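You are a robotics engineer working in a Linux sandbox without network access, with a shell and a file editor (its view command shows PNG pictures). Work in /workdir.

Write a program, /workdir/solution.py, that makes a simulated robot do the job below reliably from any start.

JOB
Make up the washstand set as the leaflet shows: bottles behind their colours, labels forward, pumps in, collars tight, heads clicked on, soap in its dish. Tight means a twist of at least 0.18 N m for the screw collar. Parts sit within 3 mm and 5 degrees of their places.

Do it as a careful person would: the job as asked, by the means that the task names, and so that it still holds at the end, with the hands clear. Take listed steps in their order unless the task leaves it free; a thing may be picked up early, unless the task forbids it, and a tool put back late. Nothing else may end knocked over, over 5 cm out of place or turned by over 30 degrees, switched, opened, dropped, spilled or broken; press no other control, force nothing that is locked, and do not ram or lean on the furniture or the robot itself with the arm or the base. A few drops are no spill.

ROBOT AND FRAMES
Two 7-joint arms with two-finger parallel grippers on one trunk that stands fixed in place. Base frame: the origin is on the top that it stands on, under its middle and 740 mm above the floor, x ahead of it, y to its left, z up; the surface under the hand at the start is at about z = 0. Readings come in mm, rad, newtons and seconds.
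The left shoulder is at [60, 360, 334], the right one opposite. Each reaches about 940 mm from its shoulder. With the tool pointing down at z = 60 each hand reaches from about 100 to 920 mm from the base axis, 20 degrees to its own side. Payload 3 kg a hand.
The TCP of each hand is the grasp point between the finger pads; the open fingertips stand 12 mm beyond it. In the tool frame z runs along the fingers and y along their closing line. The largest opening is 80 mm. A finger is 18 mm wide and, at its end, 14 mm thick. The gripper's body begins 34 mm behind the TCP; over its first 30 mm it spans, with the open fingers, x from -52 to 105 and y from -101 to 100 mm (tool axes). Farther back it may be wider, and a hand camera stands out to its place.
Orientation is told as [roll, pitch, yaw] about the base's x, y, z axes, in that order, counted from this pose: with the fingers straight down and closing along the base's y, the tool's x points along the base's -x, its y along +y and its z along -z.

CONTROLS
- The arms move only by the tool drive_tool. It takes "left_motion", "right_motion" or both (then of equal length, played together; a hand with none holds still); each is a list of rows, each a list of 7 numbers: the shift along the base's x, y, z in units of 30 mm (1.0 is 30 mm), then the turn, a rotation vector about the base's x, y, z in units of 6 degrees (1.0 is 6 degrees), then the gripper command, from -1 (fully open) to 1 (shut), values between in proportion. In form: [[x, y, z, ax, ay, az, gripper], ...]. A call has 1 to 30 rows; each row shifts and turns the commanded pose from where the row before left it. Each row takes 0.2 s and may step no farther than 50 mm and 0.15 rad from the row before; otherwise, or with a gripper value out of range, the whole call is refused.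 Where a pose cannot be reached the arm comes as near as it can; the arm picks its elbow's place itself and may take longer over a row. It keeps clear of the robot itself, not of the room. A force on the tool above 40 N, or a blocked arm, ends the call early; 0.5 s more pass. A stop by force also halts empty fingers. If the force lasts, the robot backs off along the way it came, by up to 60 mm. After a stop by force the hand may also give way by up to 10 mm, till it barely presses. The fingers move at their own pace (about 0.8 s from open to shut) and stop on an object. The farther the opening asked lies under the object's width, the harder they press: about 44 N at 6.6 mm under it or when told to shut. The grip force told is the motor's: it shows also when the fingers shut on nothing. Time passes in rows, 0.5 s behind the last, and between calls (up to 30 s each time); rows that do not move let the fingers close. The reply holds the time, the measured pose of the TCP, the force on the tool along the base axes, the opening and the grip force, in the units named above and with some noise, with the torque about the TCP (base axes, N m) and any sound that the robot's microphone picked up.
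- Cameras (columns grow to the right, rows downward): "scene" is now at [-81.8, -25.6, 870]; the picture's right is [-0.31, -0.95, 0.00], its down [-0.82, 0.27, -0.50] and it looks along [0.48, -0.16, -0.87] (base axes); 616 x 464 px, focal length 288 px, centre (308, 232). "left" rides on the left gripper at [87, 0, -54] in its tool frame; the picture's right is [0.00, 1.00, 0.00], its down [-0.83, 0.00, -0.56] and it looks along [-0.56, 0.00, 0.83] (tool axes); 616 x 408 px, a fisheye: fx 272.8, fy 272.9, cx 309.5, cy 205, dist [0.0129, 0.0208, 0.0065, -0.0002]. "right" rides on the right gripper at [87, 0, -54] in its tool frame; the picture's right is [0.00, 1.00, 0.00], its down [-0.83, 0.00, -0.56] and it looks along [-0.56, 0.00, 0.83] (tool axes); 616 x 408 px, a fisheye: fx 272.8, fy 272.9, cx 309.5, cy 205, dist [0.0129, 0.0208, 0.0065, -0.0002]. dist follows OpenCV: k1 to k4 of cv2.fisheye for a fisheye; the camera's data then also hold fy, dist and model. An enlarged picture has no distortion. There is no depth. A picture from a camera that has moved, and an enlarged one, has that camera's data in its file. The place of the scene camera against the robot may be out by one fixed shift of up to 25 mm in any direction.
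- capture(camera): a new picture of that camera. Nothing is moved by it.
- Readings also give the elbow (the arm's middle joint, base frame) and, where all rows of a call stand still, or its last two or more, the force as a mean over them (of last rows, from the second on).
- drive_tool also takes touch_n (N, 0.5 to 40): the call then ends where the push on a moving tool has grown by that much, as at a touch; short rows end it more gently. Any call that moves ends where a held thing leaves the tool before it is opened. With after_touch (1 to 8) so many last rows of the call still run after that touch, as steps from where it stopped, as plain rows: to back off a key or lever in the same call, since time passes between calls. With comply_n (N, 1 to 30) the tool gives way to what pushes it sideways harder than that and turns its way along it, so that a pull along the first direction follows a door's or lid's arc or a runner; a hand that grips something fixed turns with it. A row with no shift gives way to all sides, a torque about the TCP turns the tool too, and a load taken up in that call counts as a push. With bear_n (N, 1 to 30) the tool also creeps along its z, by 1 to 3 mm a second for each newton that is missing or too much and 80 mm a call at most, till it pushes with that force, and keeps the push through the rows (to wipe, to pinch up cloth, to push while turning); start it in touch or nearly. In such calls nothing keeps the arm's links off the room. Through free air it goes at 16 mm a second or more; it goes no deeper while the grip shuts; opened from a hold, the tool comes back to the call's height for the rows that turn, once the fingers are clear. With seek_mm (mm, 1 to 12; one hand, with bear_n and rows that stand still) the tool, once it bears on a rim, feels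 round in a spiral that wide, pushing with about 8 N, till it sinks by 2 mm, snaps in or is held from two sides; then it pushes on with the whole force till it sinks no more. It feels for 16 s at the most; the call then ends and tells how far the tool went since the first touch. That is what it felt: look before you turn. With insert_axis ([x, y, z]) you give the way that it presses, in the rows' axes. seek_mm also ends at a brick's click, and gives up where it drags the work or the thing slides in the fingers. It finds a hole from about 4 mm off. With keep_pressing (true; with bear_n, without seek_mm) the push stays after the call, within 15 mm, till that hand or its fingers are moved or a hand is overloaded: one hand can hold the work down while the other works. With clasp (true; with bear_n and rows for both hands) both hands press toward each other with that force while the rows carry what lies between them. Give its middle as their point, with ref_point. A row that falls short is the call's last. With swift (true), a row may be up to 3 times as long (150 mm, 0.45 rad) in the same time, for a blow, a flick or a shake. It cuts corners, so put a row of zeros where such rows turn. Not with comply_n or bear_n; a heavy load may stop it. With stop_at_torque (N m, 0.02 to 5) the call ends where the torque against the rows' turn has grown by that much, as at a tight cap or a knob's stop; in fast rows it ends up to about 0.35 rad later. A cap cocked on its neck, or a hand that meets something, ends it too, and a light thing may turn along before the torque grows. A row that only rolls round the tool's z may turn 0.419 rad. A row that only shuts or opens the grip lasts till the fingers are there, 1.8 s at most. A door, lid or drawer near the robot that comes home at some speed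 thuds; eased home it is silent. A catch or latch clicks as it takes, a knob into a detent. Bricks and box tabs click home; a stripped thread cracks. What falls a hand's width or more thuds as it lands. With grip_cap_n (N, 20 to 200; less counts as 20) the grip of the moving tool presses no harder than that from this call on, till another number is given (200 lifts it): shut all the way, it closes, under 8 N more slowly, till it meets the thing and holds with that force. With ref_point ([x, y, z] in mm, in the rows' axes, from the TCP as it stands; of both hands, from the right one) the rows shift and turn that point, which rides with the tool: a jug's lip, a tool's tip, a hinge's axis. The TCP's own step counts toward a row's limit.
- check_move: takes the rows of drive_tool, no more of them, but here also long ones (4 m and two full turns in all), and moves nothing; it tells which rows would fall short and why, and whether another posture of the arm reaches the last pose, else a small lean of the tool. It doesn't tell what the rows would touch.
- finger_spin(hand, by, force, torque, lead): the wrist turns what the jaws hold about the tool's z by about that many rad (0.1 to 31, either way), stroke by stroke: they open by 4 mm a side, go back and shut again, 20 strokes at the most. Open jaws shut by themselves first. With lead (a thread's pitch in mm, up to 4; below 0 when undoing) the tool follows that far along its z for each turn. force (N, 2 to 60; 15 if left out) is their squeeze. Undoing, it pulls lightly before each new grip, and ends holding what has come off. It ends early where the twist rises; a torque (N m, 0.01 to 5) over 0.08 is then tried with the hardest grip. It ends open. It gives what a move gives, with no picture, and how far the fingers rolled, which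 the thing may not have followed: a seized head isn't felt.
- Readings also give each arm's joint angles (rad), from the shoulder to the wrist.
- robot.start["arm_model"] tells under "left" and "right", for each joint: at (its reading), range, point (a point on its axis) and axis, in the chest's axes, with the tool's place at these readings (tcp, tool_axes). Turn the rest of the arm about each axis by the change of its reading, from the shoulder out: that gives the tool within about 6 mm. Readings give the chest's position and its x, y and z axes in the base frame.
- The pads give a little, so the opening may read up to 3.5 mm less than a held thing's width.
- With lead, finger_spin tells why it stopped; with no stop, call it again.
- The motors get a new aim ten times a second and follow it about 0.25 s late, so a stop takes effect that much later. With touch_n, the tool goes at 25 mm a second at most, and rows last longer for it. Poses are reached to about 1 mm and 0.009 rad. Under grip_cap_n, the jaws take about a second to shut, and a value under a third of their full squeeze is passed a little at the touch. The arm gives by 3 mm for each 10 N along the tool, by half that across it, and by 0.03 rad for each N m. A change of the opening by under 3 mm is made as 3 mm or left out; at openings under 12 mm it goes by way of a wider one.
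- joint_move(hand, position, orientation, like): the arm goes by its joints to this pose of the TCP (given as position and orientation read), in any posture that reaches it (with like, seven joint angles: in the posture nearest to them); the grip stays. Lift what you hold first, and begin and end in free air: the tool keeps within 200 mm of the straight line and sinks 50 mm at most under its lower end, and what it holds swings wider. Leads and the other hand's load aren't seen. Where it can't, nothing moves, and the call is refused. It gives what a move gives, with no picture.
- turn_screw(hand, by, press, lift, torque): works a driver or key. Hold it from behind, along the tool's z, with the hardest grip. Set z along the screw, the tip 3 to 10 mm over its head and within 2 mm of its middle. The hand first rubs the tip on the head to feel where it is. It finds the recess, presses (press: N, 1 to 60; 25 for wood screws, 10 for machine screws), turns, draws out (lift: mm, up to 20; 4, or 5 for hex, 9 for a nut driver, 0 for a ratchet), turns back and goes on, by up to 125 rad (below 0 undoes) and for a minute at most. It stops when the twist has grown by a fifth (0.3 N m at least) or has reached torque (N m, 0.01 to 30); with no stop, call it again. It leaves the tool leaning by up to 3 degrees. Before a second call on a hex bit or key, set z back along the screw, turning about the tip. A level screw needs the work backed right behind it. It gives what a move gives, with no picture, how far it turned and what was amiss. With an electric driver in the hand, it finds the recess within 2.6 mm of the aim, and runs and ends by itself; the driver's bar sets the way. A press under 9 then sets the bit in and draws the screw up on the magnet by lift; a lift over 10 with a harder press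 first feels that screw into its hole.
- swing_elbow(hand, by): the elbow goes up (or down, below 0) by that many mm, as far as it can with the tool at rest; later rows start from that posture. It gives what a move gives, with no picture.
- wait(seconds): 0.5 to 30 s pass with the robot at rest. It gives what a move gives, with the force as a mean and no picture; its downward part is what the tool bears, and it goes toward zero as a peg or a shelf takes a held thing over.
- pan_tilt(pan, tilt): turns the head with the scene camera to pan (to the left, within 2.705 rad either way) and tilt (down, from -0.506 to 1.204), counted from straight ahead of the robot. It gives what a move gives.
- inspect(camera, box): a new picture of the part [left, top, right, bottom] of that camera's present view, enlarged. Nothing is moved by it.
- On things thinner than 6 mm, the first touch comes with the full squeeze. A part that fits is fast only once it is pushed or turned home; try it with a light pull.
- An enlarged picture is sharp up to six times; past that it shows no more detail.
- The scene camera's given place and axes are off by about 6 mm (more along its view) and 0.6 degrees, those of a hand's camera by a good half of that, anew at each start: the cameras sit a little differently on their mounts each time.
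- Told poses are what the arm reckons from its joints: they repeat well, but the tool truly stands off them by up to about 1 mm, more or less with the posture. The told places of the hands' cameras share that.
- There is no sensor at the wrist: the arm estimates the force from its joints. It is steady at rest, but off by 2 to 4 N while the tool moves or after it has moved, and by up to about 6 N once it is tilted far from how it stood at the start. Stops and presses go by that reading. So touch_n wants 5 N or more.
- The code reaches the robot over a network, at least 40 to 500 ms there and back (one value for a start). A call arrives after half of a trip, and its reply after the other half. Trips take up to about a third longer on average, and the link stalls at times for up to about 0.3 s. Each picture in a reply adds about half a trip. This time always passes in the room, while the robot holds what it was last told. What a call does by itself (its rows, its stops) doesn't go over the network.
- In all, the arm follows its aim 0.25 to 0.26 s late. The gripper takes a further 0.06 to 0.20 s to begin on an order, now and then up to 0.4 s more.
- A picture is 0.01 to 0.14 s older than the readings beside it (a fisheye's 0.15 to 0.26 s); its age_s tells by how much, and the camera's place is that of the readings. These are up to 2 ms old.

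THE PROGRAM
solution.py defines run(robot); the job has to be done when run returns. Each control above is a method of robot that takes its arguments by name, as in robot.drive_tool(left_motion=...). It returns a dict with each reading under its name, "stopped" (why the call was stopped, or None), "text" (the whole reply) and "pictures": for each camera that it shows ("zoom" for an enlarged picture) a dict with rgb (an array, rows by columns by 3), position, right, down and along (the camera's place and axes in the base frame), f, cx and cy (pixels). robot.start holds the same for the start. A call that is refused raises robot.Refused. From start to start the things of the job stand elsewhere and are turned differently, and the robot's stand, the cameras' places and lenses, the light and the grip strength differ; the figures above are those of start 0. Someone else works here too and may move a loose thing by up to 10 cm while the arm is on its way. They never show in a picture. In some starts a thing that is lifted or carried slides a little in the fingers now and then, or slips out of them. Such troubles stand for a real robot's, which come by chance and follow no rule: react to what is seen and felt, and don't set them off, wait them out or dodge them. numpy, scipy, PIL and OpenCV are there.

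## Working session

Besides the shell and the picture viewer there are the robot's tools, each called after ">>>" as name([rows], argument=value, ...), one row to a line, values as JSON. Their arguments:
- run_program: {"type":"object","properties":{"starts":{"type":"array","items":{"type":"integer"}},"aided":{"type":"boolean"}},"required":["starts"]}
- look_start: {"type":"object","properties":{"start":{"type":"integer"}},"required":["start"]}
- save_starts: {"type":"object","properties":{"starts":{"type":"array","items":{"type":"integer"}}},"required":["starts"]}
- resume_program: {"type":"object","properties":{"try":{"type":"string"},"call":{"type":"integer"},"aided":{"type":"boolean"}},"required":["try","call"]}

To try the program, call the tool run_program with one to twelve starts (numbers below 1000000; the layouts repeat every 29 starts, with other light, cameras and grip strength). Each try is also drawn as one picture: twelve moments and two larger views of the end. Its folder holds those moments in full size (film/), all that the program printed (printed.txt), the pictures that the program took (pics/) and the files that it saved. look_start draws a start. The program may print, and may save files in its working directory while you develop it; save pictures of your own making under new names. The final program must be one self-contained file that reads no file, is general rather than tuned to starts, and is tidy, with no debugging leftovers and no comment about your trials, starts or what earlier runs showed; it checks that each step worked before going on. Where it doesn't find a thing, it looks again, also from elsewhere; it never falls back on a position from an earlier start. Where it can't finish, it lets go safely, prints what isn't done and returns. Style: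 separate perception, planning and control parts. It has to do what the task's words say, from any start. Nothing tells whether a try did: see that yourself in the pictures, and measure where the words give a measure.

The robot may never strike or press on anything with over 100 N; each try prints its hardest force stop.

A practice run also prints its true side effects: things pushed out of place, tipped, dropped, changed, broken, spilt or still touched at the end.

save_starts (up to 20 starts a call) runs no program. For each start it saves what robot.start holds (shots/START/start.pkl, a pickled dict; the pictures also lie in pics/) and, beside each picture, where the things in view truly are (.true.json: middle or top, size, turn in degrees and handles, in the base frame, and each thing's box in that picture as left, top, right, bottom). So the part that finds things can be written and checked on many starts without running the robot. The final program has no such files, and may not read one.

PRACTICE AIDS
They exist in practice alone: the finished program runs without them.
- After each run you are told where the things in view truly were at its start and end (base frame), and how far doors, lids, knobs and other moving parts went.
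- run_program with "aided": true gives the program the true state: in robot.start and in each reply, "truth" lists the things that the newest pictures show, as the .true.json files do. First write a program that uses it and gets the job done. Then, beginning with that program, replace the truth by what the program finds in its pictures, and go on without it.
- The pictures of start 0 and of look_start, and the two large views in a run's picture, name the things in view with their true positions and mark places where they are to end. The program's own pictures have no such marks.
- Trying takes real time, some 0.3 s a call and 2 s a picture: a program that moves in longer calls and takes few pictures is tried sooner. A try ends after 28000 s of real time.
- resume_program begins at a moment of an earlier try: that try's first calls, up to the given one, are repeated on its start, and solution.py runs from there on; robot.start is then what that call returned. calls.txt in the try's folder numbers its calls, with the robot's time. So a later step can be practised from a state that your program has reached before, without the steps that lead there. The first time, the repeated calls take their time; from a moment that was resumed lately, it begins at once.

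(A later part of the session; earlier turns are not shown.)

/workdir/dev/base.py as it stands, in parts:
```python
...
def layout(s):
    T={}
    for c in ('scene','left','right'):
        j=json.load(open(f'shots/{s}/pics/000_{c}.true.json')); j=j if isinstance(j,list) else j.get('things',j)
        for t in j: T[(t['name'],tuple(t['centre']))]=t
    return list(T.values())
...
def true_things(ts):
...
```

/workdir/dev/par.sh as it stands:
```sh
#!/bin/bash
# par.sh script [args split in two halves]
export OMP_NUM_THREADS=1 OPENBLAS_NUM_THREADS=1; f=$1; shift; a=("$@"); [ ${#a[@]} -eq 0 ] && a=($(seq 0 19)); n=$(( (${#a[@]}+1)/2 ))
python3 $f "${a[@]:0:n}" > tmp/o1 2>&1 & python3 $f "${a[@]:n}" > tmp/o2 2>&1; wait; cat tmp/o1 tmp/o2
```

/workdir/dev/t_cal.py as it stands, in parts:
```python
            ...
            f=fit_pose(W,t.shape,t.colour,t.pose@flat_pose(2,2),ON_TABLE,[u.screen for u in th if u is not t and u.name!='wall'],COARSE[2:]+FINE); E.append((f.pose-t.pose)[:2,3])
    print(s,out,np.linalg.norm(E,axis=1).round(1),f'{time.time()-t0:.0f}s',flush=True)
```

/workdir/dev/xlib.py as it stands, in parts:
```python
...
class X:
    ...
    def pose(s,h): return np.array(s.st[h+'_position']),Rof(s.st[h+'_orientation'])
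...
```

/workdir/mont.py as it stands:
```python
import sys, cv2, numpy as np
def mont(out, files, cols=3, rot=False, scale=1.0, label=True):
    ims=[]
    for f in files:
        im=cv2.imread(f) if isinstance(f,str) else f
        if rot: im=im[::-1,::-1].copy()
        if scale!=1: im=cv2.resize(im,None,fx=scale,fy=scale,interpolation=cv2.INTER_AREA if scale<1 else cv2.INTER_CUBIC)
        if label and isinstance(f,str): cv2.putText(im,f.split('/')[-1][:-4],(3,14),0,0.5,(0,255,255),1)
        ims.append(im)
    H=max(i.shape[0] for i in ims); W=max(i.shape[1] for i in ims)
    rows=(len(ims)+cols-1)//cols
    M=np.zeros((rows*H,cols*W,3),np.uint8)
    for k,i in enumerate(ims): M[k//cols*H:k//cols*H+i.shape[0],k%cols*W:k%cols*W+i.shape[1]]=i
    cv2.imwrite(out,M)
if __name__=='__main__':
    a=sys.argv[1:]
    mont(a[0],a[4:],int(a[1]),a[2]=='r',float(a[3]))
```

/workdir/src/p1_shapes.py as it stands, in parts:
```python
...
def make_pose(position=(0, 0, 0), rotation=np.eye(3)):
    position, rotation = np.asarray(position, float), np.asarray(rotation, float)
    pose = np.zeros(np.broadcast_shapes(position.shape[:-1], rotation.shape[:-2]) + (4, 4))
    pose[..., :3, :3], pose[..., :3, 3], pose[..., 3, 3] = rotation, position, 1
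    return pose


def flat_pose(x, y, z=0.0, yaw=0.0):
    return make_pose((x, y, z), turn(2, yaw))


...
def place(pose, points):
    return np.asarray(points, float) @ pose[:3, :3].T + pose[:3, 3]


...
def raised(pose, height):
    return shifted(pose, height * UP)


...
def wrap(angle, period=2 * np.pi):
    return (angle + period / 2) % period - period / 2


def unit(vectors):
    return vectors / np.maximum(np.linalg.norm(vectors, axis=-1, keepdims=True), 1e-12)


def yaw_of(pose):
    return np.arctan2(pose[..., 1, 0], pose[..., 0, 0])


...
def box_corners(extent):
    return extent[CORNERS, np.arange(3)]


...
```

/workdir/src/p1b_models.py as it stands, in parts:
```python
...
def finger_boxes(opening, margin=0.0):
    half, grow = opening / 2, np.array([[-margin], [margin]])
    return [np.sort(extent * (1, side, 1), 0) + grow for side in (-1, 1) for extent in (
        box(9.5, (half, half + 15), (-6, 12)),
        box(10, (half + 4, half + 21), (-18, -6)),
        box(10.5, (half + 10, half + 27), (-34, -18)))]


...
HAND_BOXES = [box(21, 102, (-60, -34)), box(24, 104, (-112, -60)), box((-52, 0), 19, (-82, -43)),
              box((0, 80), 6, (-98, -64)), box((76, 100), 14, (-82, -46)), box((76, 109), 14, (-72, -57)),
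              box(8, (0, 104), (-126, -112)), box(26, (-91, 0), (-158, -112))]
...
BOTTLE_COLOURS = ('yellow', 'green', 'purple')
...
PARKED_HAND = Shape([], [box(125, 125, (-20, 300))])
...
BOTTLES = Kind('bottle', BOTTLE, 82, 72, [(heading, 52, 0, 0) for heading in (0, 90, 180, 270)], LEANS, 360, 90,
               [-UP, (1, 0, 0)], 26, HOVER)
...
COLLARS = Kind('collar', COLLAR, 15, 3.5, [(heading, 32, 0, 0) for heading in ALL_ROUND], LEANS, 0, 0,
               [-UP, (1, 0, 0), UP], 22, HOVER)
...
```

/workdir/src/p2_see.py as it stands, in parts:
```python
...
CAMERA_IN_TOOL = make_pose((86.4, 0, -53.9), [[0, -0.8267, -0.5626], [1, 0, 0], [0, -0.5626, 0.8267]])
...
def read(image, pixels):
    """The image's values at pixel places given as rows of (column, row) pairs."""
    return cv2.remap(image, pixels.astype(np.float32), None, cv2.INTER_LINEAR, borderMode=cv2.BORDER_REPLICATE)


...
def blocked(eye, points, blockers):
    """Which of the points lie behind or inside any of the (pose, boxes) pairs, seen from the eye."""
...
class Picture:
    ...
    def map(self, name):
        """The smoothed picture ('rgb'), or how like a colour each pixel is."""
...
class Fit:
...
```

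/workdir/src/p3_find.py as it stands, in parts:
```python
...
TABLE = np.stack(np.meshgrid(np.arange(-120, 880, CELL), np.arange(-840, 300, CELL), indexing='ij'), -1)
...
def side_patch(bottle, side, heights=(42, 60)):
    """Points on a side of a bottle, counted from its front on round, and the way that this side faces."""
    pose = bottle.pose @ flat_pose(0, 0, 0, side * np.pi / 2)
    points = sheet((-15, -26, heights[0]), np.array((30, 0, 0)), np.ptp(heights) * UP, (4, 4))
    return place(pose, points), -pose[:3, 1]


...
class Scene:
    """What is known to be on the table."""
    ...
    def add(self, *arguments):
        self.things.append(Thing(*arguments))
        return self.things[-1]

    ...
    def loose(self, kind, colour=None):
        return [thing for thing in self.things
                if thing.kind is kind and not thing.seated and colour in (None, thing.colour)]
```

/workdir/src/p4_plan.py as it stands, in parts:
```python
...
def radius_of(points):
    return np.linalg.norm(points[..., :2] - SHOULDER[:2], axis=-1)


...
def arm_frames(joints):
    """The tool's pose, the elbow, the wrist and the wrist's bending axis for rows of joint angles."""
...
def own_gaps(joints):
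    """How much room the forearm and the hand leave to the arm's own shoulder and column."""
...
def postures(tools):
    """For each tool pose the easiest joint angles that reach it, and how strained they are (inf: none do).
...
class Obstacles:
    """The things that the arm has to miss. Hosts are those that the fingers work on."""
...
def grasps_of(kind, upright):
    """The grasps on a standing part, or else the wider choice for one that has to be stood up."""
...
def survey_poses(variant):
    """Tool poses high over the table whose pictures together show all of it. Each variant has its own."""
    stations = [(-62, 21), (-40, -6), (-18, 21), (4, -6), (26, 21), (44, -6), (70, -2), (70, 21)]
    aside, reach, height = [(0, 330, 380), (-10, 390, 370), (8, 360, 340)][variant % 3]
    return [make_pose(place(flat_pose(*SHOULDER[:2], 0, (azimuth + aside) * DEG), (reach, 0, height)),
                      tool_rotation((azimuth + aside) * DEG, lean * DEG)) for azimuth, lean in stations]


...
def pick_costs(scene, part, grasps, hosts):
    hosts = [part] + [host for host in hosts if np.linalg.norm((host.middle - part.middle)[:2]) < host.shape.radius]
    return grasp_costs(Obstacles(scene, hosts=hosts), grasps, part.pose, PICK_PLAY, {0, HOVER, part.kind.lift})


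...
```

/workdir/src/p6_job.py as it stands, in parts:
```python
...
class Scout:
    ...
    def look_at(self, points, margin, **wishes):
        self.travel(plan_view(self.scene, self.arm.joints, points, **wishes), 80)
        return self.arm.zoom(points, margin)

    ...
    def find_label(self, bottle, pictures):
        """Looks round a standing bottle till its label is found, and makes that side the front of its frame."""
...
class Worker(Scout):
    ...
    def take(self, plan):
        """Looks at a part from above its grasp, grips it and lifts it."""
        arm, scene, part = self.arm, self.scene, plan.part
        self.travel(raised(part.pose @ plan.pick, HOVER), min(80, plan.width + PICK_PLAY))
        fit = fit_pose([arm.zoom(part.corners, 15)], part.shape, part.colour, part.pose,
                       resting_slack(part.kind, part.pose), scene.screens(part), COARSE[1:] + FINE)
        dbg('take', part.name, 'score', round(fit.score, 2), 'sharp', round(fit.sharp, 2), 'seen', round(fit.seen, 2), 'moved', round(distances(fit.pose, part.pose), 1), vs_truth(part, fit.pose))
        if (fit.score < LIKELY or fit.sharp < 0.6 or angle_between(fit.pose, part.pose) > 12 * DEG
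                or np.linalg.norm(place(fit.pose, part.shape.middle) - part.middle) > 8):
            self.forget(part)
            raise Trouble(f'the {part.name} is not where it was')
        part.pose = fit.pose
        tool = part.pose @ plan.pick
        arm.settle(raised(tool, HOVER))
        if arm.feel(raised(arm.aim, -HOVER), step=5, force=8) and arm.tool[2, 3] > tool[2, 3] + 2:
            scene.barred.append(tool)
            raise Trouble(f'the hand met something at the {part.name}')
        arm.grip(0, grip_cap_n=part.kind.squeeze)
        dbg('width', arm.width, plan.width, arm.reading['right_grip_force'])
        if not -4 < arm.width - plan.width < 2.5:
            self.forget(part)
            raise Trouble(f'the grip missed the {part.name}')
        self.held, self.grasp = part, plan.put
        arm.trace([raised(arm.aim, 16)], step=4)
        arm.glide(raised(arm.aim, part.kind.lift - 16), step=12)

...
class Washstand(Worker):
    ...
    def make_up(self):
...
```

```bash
            self.arm.glide(tool, step=12)

    def aim_load(self, seat):
        """Sees how the load sits in the fingers and where its seat is, till it hangs right above that."""
        arm, scene = self.arm, self.scene
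        for _ in range(TRIES):
            over = raised(seat.goal() @ self.grasp, seat.rise)
            self.bring(peep_pose(Obstacles(scene, self.held, seat.hosts), over, arm.width, self.load, seat.landmarks()))
            seat.refit(self.see_load(seat.landmarks()), scene)
            better = seat.goal() @ self.grasp
            if np.isinf(Obstacles(scene, self.held, seat.hosts).costs(better[None], arm.width, (0, seat.rise), -1.5)[0]):
                raise Trouble(f'the {self.held.name} sits badly in the fingers')
            if distances(raised(better, seat.rise), over) < 10:
                arm.settle(raised(better, seat.rise))
                return
        raise Trouble(f'the {self.held.name} does not come to rest in the fingers')

    def lower(self, rise):
        """Lowers the load from so far above its goal till it touches. Tells how far above the goal it then is."""
        arm = self.arm
        bottom = raised(arm.aim, -rise - 4)
        if not (rise > 40 and arm.feel(raised(bottom, 30), step=5)):
            arm.feel(bottom, step=2.5)
        return arm.tool[2, 3] - bottom[2, 3] - 4

    def let_go(self):
        """Opens the fingers a little and draws them off upward."""
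        arm = self.arm
        if self.held:
            self.held.pose = arm.tool @ inverse(self.grasp)
        self.held = self.grasp = None
        if arm.opening == 0:
            arm.grip(min(80, arm.width + PUT_PLAY + 1))
        arm.glide(raised(arm.aim, HOVER), step=10)

    def put_aside(self):
        """Puts the load down in the open, or a pump back into the stand."""
        scene, part = self.scene, self.held
        if part.kind is INSERTS:
            holes = [self.stand.pose @ flat_pose(x, 0, STAND_TOP, yaw * DEG) for x in STAND_HOLES for yaw in ALL_ROUND]
            holes = np.array([hole for hole in holes if scene.part_at(hole[:3, 3]) in (None, part)])
            costs = Obstacles(scene, part, [self.stand]).costs(holes @ self.grasp, 30, (0, part.kind.lift))
            goal = holes[costs.argmin()] if np.isfinite(costs).any() else None
        else:
            goal = plan_aside(scene, part, self.grasp, self.arm.width)
        if goal is None:
            raise Trouble(f'there is no place to put the {part.name} down')
        self.bring(raised(goal @ self.grasp, part.kind.lift))
        with suppress(Trouble):
            self.see_load()
        self.arm.settle(raised(goal @ self.grasp, part.kind.lift))
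        dbg('aside', part.name, goal[:3, 3], round(tilt_of(goal) / DEG))
        self.lower(part.kind.lift)
        self.let_go()
        part.pose = goal

    def free_hand(self):
        """After a mishap, gets the hand empty and clear of the work."""
        arm = self.arm
        if self.held and arm.width > 3:
            with suppress(Trouble):
                arm.glide(raised(arm.aim, np.clip(270 - arm.aim[2, 3], 0, self.held.kind.lift)), step=8)
            for _ in range(2):
                with suppress(Trouble):
                    if self.held and arm.width > 3:
                        self.put_aside()
        part = self.held
        with suppress(Trouble):
            if part and arm.width > 3:
                arm.feel(raised(arm.aim, -arm.aim[2, 3]), step=5)
        with suppress(Trouble):
            if arm.opening == 0 or arm.aim[2, 3] < 200:
                self.let_go()
        self.forget(part)


class Washstand(Worker):
    """Makes up the set, step by step."""

    def __init__(self, robot):
        super().__init__(robot)
        self.stacks = {pocket: [] for pocket in (0, 1, 2, 'dish')}      # the seated parts, from the lowest up
        self.labels_checked = False

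    def seat_for(self, kind, pocket):
        caddy, stack = self.caddy, self.stacks[pocket]
        if kind is SOAPS:
            rim = rectangle(*DISH[:2], 35, 24, LEDGE_TOP)[:, 0]
            return Seat(caddy, DISH, caddy, 40, 3, rim, [], [])
        if kind is BOTTLES:
            middle = np.array((POCKET_X[pocket], POCKET_Y, POCKET_FLOOR))
            return Seat(caddy, middle, caddy, HOVER, 4, rectangle(*middle[:2], 40, 40, BLOCK_TOP)[:, 0], [], [])
        if kind is INSERTS:
            shoulders = rectangle(0, 0, 24, 24, 88)[:, 0]
            return Seat(stack[0], NECK_TOP * UP, caddy, 120, 3.5, shoulders, stack[:1], [self.stand])
        stem = np.vstack([ring(4, z, 4) for z in (16, 25, 34)])
        if kind is COLLARS:
            return Seat(stack[1], (COLLAR_LOOSE - NECK_TOP) * UP, caddy, 52, 10, stem, stack[:2], [])
        return Seat(stack[1], (HEAD_HOME - NECK_TOP) * UP, caddy, 28, 10, stem, stack[:3], [])

    def fetch(self, kind, colour, seat):
        """Takes up the part that goes most easily to the seat. One that can't go there is first put in the open."""
        scene = self.scene
        for _ in range(TRIES):
            parts = scene.loose(kind, colour)
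            if not parts:
                raise Trouble(f'the {" ".join(filter(None, (colour, kind.name)))} was not found')
            if not parts[0].front_known:
                self.find_label(parts[0], [])
            plans = [plan for part in parts if part.front_known for plan in plan_transfers(scene, part, seat)]
            if plans:
                plan = min(plans, key=lambda plan: plan.cost)
                dbg('==', plan.part.name, 'cost', round(plan.cost, 1), 'lean', round(np.degrees(np.arccos(-plan.pick[2, 2]))), 't', self.arm.reading['t'])
                return self.take(plan)
            self.take(plan_rescue(scene, parts[0], seat.hosts + seat.sources))
            self.put_aside()
        raise Trouble(f'the {kind.name} cannot be brought to its place')

    def install(self, kind, pocket):
        """Fetches a part of this kind, sets it in its place and checks that it is there."""
        arm, seat = self.arm, self.seat_for(kind, pocket)
        self.fetch(kind, self.colours[pocket] if kind is BOTTLES else None, seat)
        part = self.held
        for _ in range(TRIES):
            self.aim_load(seat)
            height = self.lower(seat.rise)
            dbg('touch at', round(height, 1))
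            if height < seat.catch:
                break
            arm.glide(raised(arm.aim, seat.rise - height), step=10)
        else:
            self.scene.barred.append(arm.aim)
            raise Trouble(f'the {part.name} does not go into its place')
        if kind is HEADS:
            arm.feel(raised(arm.aim, -height - 6), step=1.5, force=12)
        self.let_go()
        part.pose = raised(seat.goal(), 4 * (kind is HEADS))
        picture = self.view_of(part)
        if kind is SOAPS:
            seat.refit(picture, self.scene)
        aside, above, tilt, spin = self.measure(picture, part, seat.goal())
        if aside > (2.2 if kind is SOAPS else 4) or above > seat.catch or max(tilt, abs(spin)) > (3.5 if kind in (SOAPS, BOTTLES) else 15) * DEG:
            raise Trouble(f'the {part.name} does not sit well in its place')
        part.seated = True
        self.stacks[pocket].append(part)

    def view_of(self, part):
        """An enlarged picture of a part in the set, from where the hand is."""
        corners = part.corners
        corners[:, 2] = np.maximum(corners[:, 2], part.pose[2, 3])
        return self.arm.zoom(corners, 15)

    def measure(self, picture, part, goal):
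        """Fits a part in its place. Tells how far it is beside and above its goal, its tilt and its turn."""
        slack = (3, 3, 3, 0.05, 0.05, 0.2 if part.kind.look_alike else 1e-4)
        fit = fit_pose([picture], part.shape, part.colour, part.pose, slack, self.scene.screens(part), COARSE[2:] + FINE)
        shift, spin = (fit.pose - goal)[:3, 3], wrap(yaw_of(fit.pose) - yaw_of(goal)) * bool(part.kind.look_alike)
        dbg('check', part.name, 'score', round(fit.score, 2), 'sharp', round(fit.sharp, 2), 'seen', round(fit.seen, 2), 'shift', shift, 'tilt', round(tilt_of(fit.pose) / DEG, 1), 'spin', round(spin / DEG, 1), vs_truth(part, fit.pose))
        if fit.score < LIKELY or fit.sharp < 0.55:
            if not part.seated:
                self.forget(part)
            raise Trouble(f'the {part.name} is not seen in its place')
        part.pose = fit.pose
        return np.linalg.norm(shift[:2]), shift[2], tilt_of(fit.pose), spin

    def check_labels(self):
        """Looks at the bottles' fronts, where the arm can. A bottle that shows no label there counts as loose."""
        bottles = [self.stacks[pocket][0] for pocket in range(3)]
        try:
            picture = self.look_at_sides(bottles, [0])
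        except Trouble:
            return
        for pocket, bottle in enumerate(bottles):
            sign = label_signs([picture], bottle, self.scene.screens(bottle))[0]
            dbg('front', bottle.name, sign)
            if sign < 0.25:
                bottle.seated = bottle.front_known = False
                self.stacks[pocket].clear()
                raise Trouble(f'the label of the {bottle.name} is not in front')

    def tighten(self, pocket):
        """Screws a collar down till it is tight and seen to be low; one that binds early is first eased back."""
        arm, stack = self.arm, self.stacks[pocket]
        collar, lowest = stack[2], POCKET_FLOOR + COLLAR_TIGHT
        grasp, angle = plan_strokes(self.scene, stack, collar)
        dbg('strokes of', round(angle / DEG), 'lean', round(np.degrees(np.arctan2(grasp[2, 0], -grasp[2, 2]))))
        for attempt in range(TRIES):
            tight = flat_pose(*stack[1].pose[:2, 3], lowest)
            height = np.clip(collar.pose[2, 3] - lowest, 0, COLLAR_LOOSE - COLLAR_TIGHT)
            self.travel(raised(tight @ grasp, height + HOVER), 46)
            if arm.feel(raised(tight @ grasp, height), step=5, force=8):
                raise Trouble('the hand met something at the collar')
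            twisted = screw_down(arm, tight, grasp, angle, height, ease=attempt > 0)
            arm.glide(raised(arm.aim, HOVER), step=10)
            collar.pose = raised(tight, 2)
            _, above, tilt, _ = self.measure(self.view_of(collar), collar, tight)
            if twisted and above < 2.6 and tilt < 6 * DEG:
                collar.fast = True
                return
        raise Trouble('the collar does not get tight')

    def click(self, pocket):
        """Pushes a head home with the shut fingertips, and turns its spout to the front if need be."""
        arm, stack = self.arm, self.stacks[pocket]
        head = stack[3]
        goal = flat_pose(*head.pose[:2, 3], POCKET_FLOOR + HEAD_HOME, yaw_of(self.caddy.pose))
        tool = plan_push(self.scene, stack, place(goal, HEAD.bounds[1, 2] * UP))
        self.travel(raised(tool, 30))
        arm.grip(0, grip_cap_n=20)
        arm.feel(raised(tool, 11), step=5)
        snapped = push_home(arm, tool)
        arm.glide(raised(tool, 30), step=6)
        arm.grip(60)
        head.pose = goal
        _, above, _, spin = self.measure(self.view_of(head), head, goal)
        if not snapped and above > 2:
            self.scene.barred.append(tool)
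            raise Trouble('the head does not click on')
        if abs(spin) > 3 * DEG:
            self.turn_head(pocket, goal)
        head.fast = True

    def turn_head(self, pocket, goal):
        """Grips a head on its pump and turns it to its goal."""
        arm, stack = self.arm, self.stacks[pocket]
        head, grasps = stack[3], grasps_of(HEADS, True)
        obstacles = Obstacles(self.scene, hosts=stack)
        costs = grasps.costs + sum(grasp_costs(obstacles, grasps, pose, PICK_PLAY, (0, HOVER)) for pose in (head.pose, goal))
        if np.isinf(costs.min()):
            raise Trouble('there is no room to turn the head')
        grasp, width = grasps.poses[costs.argmin()], grasps.widths[costs.argmin()]
        start = flat_pose(*head.pose[:3, 3], yaw_of(head.pose))
        self.travel(raised(start @ grasp, HOVER), width + PICK_PLAY)
        if arm.feel(start @ grasp, step=5, force=8):
            raise Trouble('the hand met something at the head')
        arm.grip(0, grip_cap_n=HEADS.squeeze)
        angles = np.linspace(0, wrap(yaw_of(goal) - yaw_of(start)), 8)[1:]
        arm.trace([spun(start @ grasp, start[:3, 3], angle) for angle in angles])
        self.let_go()
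        head.pose = goal
        if abs(self.measure(self.view_of(head), head, goal)[3]) > 3 * DEG:
            raise Trouble('the spout does not point to the front')

    def review(self):
        """Looks once more at the heads and the soap. What is amiss is marked as not done."""
        for pocket, stack in self.stacks.items():
            part, seat = stack[-1], self.seat_for(stack[-1].kind, pocket)
            picture = self.look_at(part.corners, 25, distance=170, lowest=230)
            try:
                aside, above, _, spin = self.measure(picture, part, seat.goal())
                if aside > 5 or above > 4 or abs(spin) > 4 * DEG:
                    raise Trouble(f'the {part.name} has left its place')
            except Trouble:
                part.fast = False
                if pocket == 'dish':
                    self.forget(stack.pop())
                raise

    def work(self):
        """Does, in the leaflet's order, all steps that are not done yet."""
        pockets = sorted(range(3), key=lambda k: radius_of(place(self.caddy.pose, (POCKET_X[k], POCKET_Y, 0))))
        for level, (kind, fasten) in enumerate(((BOTTLES, None), (INSERTS, None), (COLLARS, self.tighten),
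                                                (HEADS, self.click))):
            if kind is INSERTS and not any(stack[1:] for stack in self.stacks.values()):
                self.check_labels()
            for pocket in pockets:
                if len(self.stacks[pocket]) == level:
                    self.install(kind, pocket)
                if fasten and not self.stacks[pocket][level].fast:
                    fasten(pocket)
        if not self.stacks['dish']:
            self.install(SOAPS, 'dish')
        self.review()

    def undone(self):
        """The steps that are still open, in words."""
        steps = []
        for pocket in range(3):
            stack, name = self.stacks[pocket], self.colours[pocket] if self.colours else f'no. {pocket + 1}'
            for level, kind in enumerate((BOTTLES, INSERTS, COLLARS, HEADS)):
                if level >= len(stack) or (level > 1 and not stack[level].fast):
                    steps.append(f'{kind.name} ({name})')
        return steps + ['soap'] * (not self.stacks['dish'])

    def make_up(self):
        with suppress(Trouble):
            self.arm.glide(raised(self.arm.tool, max(0, 380 - self.arm.tool[2, 3])))
        for _ in range(MISHAPS):
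            try:
                self.survey()
                self.work()
                print('The washstand set is made up.')
                return
            except Trouble as trouble:
                print(f'Mishap: {trouble}.')
                dbg('TROUBLE', trouble)
                self.free_hand()
        print('Not done:', ', '.join(self.undone()) or 'the last look over the set')


def run(robot):
    Washstand(robot).make_up()
E
cat >> src/p5_control.py <<'E'


def screw_down(arm, tight, grasp, angle, height, ease):
    """Turns a collar clockwise stroke by stroke, from a height above its tight pose. Tells whether it got tight.

    The open fingers are round the collar before and after. The squeeze is so light that they slip before the
    thread comes to harm. With ease, the collar is first turned back by a stroke.
    """
    def hand(above, turned):
        return raised(tight, above) @ flat_pose(0, 0, 0, -turned) @ grasp

    def arc(start, end):
        return np.linspace(start, end, 2 + int(abs(end - start) / 0.125))[1:]

    if ease:
        arm.trace([hand(height, turned) for turned in arc(0, angle)])
        arm.grip(0, grip_cap_n=42)
        arm.trace([hand(height, turned) for turned in arc(angle, 0)])
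        arm.grip(44)
    total = stops = 0
    while stops < 2 and total < 12 * np.pi:
        turns = np.arange(0, min(angle, 40 * DEG), 2 * DEG) if stops else np.r_[0, arc(0, angle)]
        heights = np.maximum(0, height - THREAD_PITCH * turns / (2 * np.pi))
        arm.grip(0, grip_cap_n=np.interp(total, (7 * np.pi, 10 * np.pi), (27, 42)))
        if not 28 < arm.width < 35:
            raise Trouble('the grip missed the collar')
        through = arm.trace([hand(*pair) for pair in zip(heights[1:], turns[1:])], stop_at_torque=TWIST)
        turned = wrap(heading_of(hand(0, 0)) - heading_of(arm.tool))
        height, total = np.interp(turned, turns, heights), total + max(turned, 30 * DEG)
        stops = 0 if through else stops + 1
        dbg_stroke(arm, tight, total, turned, through, hand(height, turned))
        arm.grip(44)
        if stops < 2:
            arm.trace([hand(height, back) for back in arc(turned, 0)])
    return stops == 2


def push_home(arm, tool):
    """Pushes down on a head ever more firmly, toward the tool pose that it has at home. Tells whether it snapped."""
    def snapped(what):
        dbg_push(arm, tool, what)
        return 'snap' in arm.reading['text']
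    for force in (20, 30):
        arm.feel(raised(tool, -16), step=1.2, force=force)
        if snapped(force):
            return True
    arm.call('drive_tool', right_motion=25 * rows_between(tool, tool, 1, 0), bear_n=30, insert_axis=[0, 0, -1])
    arm.aim = arm.tool
    if snapped('bear'):
        return True
    arm.trace([raised(arm.aim, 12)], step=3)
    arm.aim = arm.tool
    with suppress(Trouble):
        arm.feel(raised(tool, -18), step=1.2, force=36)
    return snapped(36)
E
python3 - <<'E'
exec(open('/workdir/dev/ed.py').read())
edit('src/p1_shapes.py',("import itertools\n","import itertools\nfrom contextlib import suppress\n"))
edit('src/p1b_models.py',("DISH = flat_pose(0, -45, 12)","DISH = np.array([0.0, -45.0, 12.0])"),("rectangle(0, DISH[1, 3], 34.65","rectangle(*DISH[:2], 34.65"),("HEAD_HOME = 134.5","HEAD_HOME = 135.0"))
edit('src/p3_find.py',("    def loose(",'''    def fixed(self):
        return [thing for thing in self.things if thing.seated or not thing.kind]

    def count(self, kind, colour=None):
        return sum(thing.kind is kind and colour in (None, thing.colour) for thing in self.things)

    def part_at(self, point):
        """The part that stands or lies at a point of the table, if there is one."""
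        for part in self.things:
            if part.kind and np.linalg.norm((place(part.pose, part.shape.skin) - point)[:, :2], axis=1).min() < 9:
                return part
        return None

    def loose('''))
edit('src/p5_control.py',("# Control\n# ======================================================================================\n","# Control\n# ======================================================================================\n\nTWIST = 0.33                 # N m: well over the asked twist, as the arm only estimates it\n\n"))
edit('src/p6_job.py',("TWIST = 0.33                 # N m: well over the asked twist, as the arm only estimates it\n",""),("        self.labels_checked = False\n",""))
edit('dev/truth.py',(("def dbg_stroke",None),'''def dbg_stroke(arm,tight,total,turned,through,want):
    if total>6.2*np.pi or not through:
        t=near_truth('collar',tight[:2,3]); dbg('stroke',round(total/DEG),round(turned/DEG),'' if through else 'STOP','Tz',arm.reading['right_torque'][2],'dz',round(arm.tool[2,3]-want[2,3],1),'true yaw',t['yaw'],t['foot_top_z'][0])
def dbg_push(arm,tool,what):
    h=near_truth('pump head',tool[:2,3]); snap='snap' in arm.reading['text']
    dbg('PUSH',what,'SNAP' if snap else '-','dz',round(arm.tool[2,3]-tool[2,3],1),'F',arm.reading['right_force'],'head z',h['foot_top_z'][0],'yaw',h['yaw'],'lean',round(np.degrees(np.arccos(-tool[2,2]))))
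'''),("not in('mast','arm foot','wall')","not in('mast','arm foot','wall','left hand')"))
edit('dev/base.py',("Thing('arm foot',ARM_FOOT,flat_pose(*SHOULDER[:2]))]","Thing('arm foot',ARM_FOOT,flat_pose(*SHOULDER[:2])),Thing('arm foot',ARM_FOOT,flat_pose(*LEFT_SHOULDER[:2]))]"))
E
python3 dev/build.py dev/truth.py; python3 -m pyflakes solution.py 2>&1 | head
```

```text
2101 lines
python3.13: No module named pyflakes
```

```bash
cd /workdir && cat > dev/stub.py <<'E'
"""the job's planning on true layouts, with no pictures and no physics"""
exec(open('dev/base.py').read())
import traceback
V=os.environ.get('V'); notes=[]
def dbg(*a):
    if V: print(*a)
    if a[0] in('aside','TROUBLE'): notes.append(' '.join(map(str,a)))
    if a[0]=='==' and a[3]>14: notes.append(f'{a[1]} c{a[3]:.0f} l{a[5]}')
dbg_scene=dbg_stroke=dbg_push=lambda *a:None
vs_truth=lambda *a:''
class View:
    def __init__(s,arm): s.eye=place(arm.tool,CAMERA_IN_TOOL[:3,3])
class FakeArm(Arm):
    def __init__(s): s.q=postures(survey_poses(0)[3][None])[0][0]; s.T=s.aim=arm_frames(s.q[None])[0][0]; s.opening=s.w=80; s.reading={'t':0,'text':'snap','right_grip_force':0}; s.next_width=32
    tool=property(lambda s:s.T); joints=property(lambda s:s.q); width=property(lambda s:s.w)
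    def trace(s,poses,step=35,**o):
        q,st=postures(poses[-1][None])
        if np.isinf(st[0]): notes.append(f'unreach {traceback.extract_stack()[-3].name} {poses[-1][:3,3].round()}')
        else: s.q=q[0]
        s.T=s.aim=poses[-1]; return True
    def grip(s,o,**k): s.opening=o; s.w=o or s.next_width
    def swing(s,q): s.q=q; s.T=s.aim=arm_frames(q[None])[0][0]
    def zoom(s,*a): return View(s)
def fit_pose(pics,shape,col,pose,*a,**k): return Fit(pose,1,1,1)
def fit_held(p,part,*a): return Fit(part.pose,1,1,1)
def screw_down(*a,**k): return True
def label_signs(pics,b,bl):
    out=np.full(4,np.nan)
    for side in range(4):
        pts,n=side_patch(b,side)
        for p in pics:
            if unit(p.eye-pts.mean(0))@n>0.22 and blocked(p.eye,pts,bl).mean()<0.45: out[side]=float(abs(wrap(yaw_of(b.pose)+side*np.pi/2-b.turned))<0.3) if not b.seated else float(side==0)
    return out
_search=search_route
def search_route(*a):
    t0=time.time(); r=_search(*a); notes.append(f'rrt{"" if r else " FAIL"} {time.time()-t0:.0f}s'); return r
class Stub(Washstand):
    def __init__(s,k):
        s.arm=FakeArm(); s.scene=Scene(); s.scene.things=true_things(layout(k%29)); s.held=s.grasp=None; s.sweeps=0; s.stacks={p:[] for p in(0,1,2,'dish')}
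        s.scene.add('left hand',PARKED_HAND,make_pose((330,135,700)))
        T={t.name:t for t in s.scene.things}; s.caddy,s.stand=T['caddy'],T['stand']; rng=np.random.default_rng(k); s.colours=[str(c) for c in rng.permutation(BOTTLE_COLOURS)]
        th=s.scene.things; hull=cv2.convexHull(np.array([t.pose[:2,3] for t in th if t.colour or t.name=='leaflet'],np.float32)); P=TABLE[::4,::4].reshape(-1,2); d=cKDTree(Obstacles(s.scene).all[:,:2]).query(P)[0]
        s.scene.bare=np.array([p for p in P[d>40] if cv2.pointPolygonTest(hull,tuple(map(float,p)),False)>0]); s.first=True; s.rng=rng
    def survey(s):
        if not s.first: return
        s.first=False
        for b in s.scene.loose(BOTTLES):
            b.turned=yaw_of(b.pose); b.pose=b.pose@flat_pose(0,0,0,s.rng.integers(4)*np.pi/2); pics=[s.look_at(b.corners,35)]; s.find_label(b,pics)
            if not b.front_known or len(pics)>3: notes.append(f'label {b.name} {b.front_known} {len(pics)}')
    def take(s,plan):
        s.arm.next_width=plan.width; p0=plan.part.pose; super().take(plan)
    def put_aside(s):
        part=s.held; y=yaw_of(part.pose); super().put_aside()
        if part.kind is BOTTLES: part.turned+=yaw_of(part.pose)-s.y0
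    def fetch(s,kind,colour,seat):
        s.y0=yaw_of(s.scene.loose(kind,colour)[0].pose); return super().fetch(kind,colour,seat)
    def lower(s,rise): s.arm.trace([raised(s.arm.aim,-rise)]); return 0
    def look_at_sides(s,bottles,sides):
        try: return super().look_at_sides(bottles,sides)
        except Trouble:
            if len(bottles)==3: notes.append('no front view')
            raise
    def measure(s,p,part,goal): part.pose=goal; return 0,0,0,0
MISHAPS=4
_print=print
for k in map(int,sys.argv[1:]):
    t0=time.time(); notes.clear(); print=lambda *a,**k:(_print(*a) if V else notes.append('UNDONE') if 'Not done' in a[0] else None)
    w=Stub(k); w.make_up(); print=_print; print(k,f'{time.time()-t0:.0f}s',len(w.scene.bare),'; '.join(notes),flush=True)
E
time dev/par.sh dev/stub.py 2>&1 | cut -c1-420 | tail -n 40
```

```text
0 26s 210 rrt 0s; soap c16 l10; rrt 0s; rrt 1s
1 23s 200 
2 24s 207 rrt 0s; rrt 0s; rrt 0s; rrt 0s
3 22s 66 yellow bottle c17 l10; rrt 0s; rrt 0s; rrt 0s; rrt 0s
4 27s 168 rrt 2s; rrt 1s
5 38s 177 rrt 1s; rrt FAIL 11s; rrt 0s; aside green bottle [232. -40.   0.] 0; rrt 1s
6 107s 158 rrt FAIL 11s; rrt FAIL 11s; label green bottle False 2; rrt FAIL 11s; rrt FAIL 13s; label purple bottle False 2; rrt 0s; rrt 0s; rrt 0s; rrt FAIL 14s; rrt FAIL 14s; rrt 0s; aside purple bottle [152. 120.   0.] 0; rrt 1s; rrt 0s
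7 79s 122 rrt FAIL 12s; rrt FAIL 13s; label green bottle False 2; rrt FAIL 12s; rrt FAIL 12s; rrt 1s; aside green bottle [ 504. -504.    0.] 0
8 31s 170 rrt 0s; soap c15 l30; rrt 5s; rrt 2s
9 47s 73 soap c17 l6; rrt 13s; rrt 8s
10 27s 161 rrt 0s; rrt 0s; soap c15 l6; rrt 0s; rrt 1s
11 73s 281 rrt 2s; rrt FAIL 11s; rrt 0s; green bottle c15 l10; rrt FAIL 17s; rrt FAIL 15s; TROUBLE there is no free way for the arm; green bottle c22 l10; rrt 1s; rrt 1s; soap c15 l15
12 12s 277 TROUBLE the collar cannot be gripped where it is; TROUBLE the collar cannot be gripped where it is; TROUBLE the collar cannot be gripped where it is; TROUBLE the collar cannot be gripped where it is; UNDONE
13 150s 62 collar c15 l10; rrt FAIL 15s; rrt FAIL 17s; TROUBLE there is no free way for the arm; collar c30 l10; rrt FAIL 16s; rrt FAIL 18s; TROUBLE there is no free way for the arm; collar c45 l10; rrt FAIL 16s; rrt FAIL 19s; TROUBLE there is no free way for the arm; collar c60 l10; rrt FAIL 17s; rrt FAIL 18s; TROUBLE there is no free way for the arm; UNDONE
14 24s 177 rrt 0s; rrt 0s; rrt 0s
15 49s 101 rrt 2s; rrt 1s; rrt 1s; soap c19 l15; rrt 0s; rrt FAIL 17s; rrt 4s; rrt 0s
16 24s 238 
17 27s 198 rrt 0s; rrt 1s; rrt 1s; rrt 1s
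18 106s 198 rrt FAIL 12s; rrt FAIL 14s; label green bottle False 2; rrt FAIL 13s; rrt FAIL 14s; aside green bottle [ 168. -184.    0.] 0; rrt FAIL 26s; rrt 0s
19 23s 124 
real	8m36.536s
user	15m30.500s
sys	0m5.256s
```

```bash
cd /workdir && cat > dev/draw.py <<'E'
def draw(things,tools=(),size=500,opening=48):
    im=np.full((1000,1000,3),255,np.uint8); uv=lambda p:np.stack([(280-p[...,1])*0.95,(880-p[...,0])],-1).round().astype(np.int32)
    for t in things:
        if t.name in('wall','left hand'): continue
        for b in t.shape.boxes:
            if b[0,2]<330: cv2.polylines(im,[cv2.convexHull(uv(place(t.pose,box_corners(b))))],True,{'yellow':(0,200,220),'green':(0,160,0),'purple':(200,0,150),'pink':(160,120,255),'black':(0,0,0)}.get(t.colour,(140,140,140)),2)
    for T in tools:
        for b in HAND_BOXES+finger_boxes(opening): cv2.polylines(im,[cv2.convexHull(uv(place(T,box_corners(b))))],True,(255,0,0),1)
    return cv2.resize(im,(size,size),interpolation=cv2.INTER_AREA)
E
python3 - <<'E'
exec(open('dev/base.py').read()); exec(open('dev/draw.py').read())
ims=[]
for s in (12,13,11):
    sc=Scene(); sc.things=true_things(layout(s)); tools=[]
    C=[t for t in sc.things if t.name=='caddy'][0]
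    for part in sc.loose(COLLARS)+sc.loose(BOTTLES,'green'):
        g=grasps_of(part.kind,True); c=pick_costs(sc,part,g,[])+g.costs; i=c.argmin(); T=part.pose@g.poses[i]; q,st=postures(T[None])
        print(s,part.name,part.middle,'r',radius_of(part.middle).round(),'n',np.isfinite(c).sum(),'cost',c.min().round(1),'lean',np.degrees(np.arccos(-T[2,2])).round(),q[0],st,own_gaps(q))
        if c.min()>8: tools.append(T)
    ims.append(draw(sc.things,tools))
cv2.imwrite('tmp/a.png',np.hstack(ims))
E
```

```text
12 collar [ 173.  -395.     9.2] r 118.0 n 3 cost 13.5 lean 20.0 [-0.86  0.59  0.81  2.89  2.04 -0.39  1.32] [5.55] [38.38]
12 collar [ 144.  -521.     9.2] r 182.0 n 52 cost 8.2 lean 10.0 [-1.34  0.42  0.63  2.9   1.84 -0.27  1.2 ] [3.71] [49.26]
12 collar [  62.  -604.     9.2] r 244.0 n 202 cost 5.5 lean 10.0 [-1.05  0.24 -0.27  2.96  0.87  0.17 -0.48] [0.98] [50.92]
12 green bottle [258.   64.   56.5] r 468.0 n 38 cost 5.0 lean 0.0 [ 1.13  0.26  0.    2.5   0.    0.38 -3.07] [0.] [223.72]
13 collar [ 198.  -373.     9.2] r 139.0 n 5 cost 12.0 lean 10.0 [ 0.15  0.33  0.23  2.96  2.14 -0.06  1.15] [4.91] [25.65]
13 collar [ 178.  -465.     9.2] r 158.0 n 16 cost 9.6 lean 10.0 [-0.72  0.34  0.43  2.96  1.9  -0.13  1.35] [3.76] [40.35]
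13 collar [ 206.  -618.     9.2] r 296.0 n 205 cost 3.5 lean 0.0 [-1.08  0.28  0.1   2.96  0.28 -0.1   0.17] [0.19] [80.72]
13 green bottle [201.    4.   56.5] r 390.0 n 36 cost 5.0 lean 0.0 [ 1.2   0.11  0.    2.75  0.    0.28 -3.09] [0.] [156.18]
11 collar [ 461.  -436.     9.2] r 408.0 n 231 cost 3.3 lean 0.0 [-0.19  0.38  0.    2.65  0.    0.12  0.35] [0.] [184.]
11 collar [ 497.  -538.     9.2] r 472.0 n 226 cost 3.3 lean 0.0 [-0.39  0.46  0.    2.45  0.    0.23 -0.07] [0.] [238.39]
11 collar [ 467.  -608.     9.2] r 477.0 n 226 cost 3.3 lean 0.0 [-0.55  0.47  0.    2.43  0.    0.24  0.38] [0.] [242.38]
11 green bottle [  48.  -100.    56.5] r 260.0 n 11 cost 9.5 lean 10.0 [ 0.62 -0.26  1.18  3.    0.72  0.51 -3.31] [3.05] [23.41]
```

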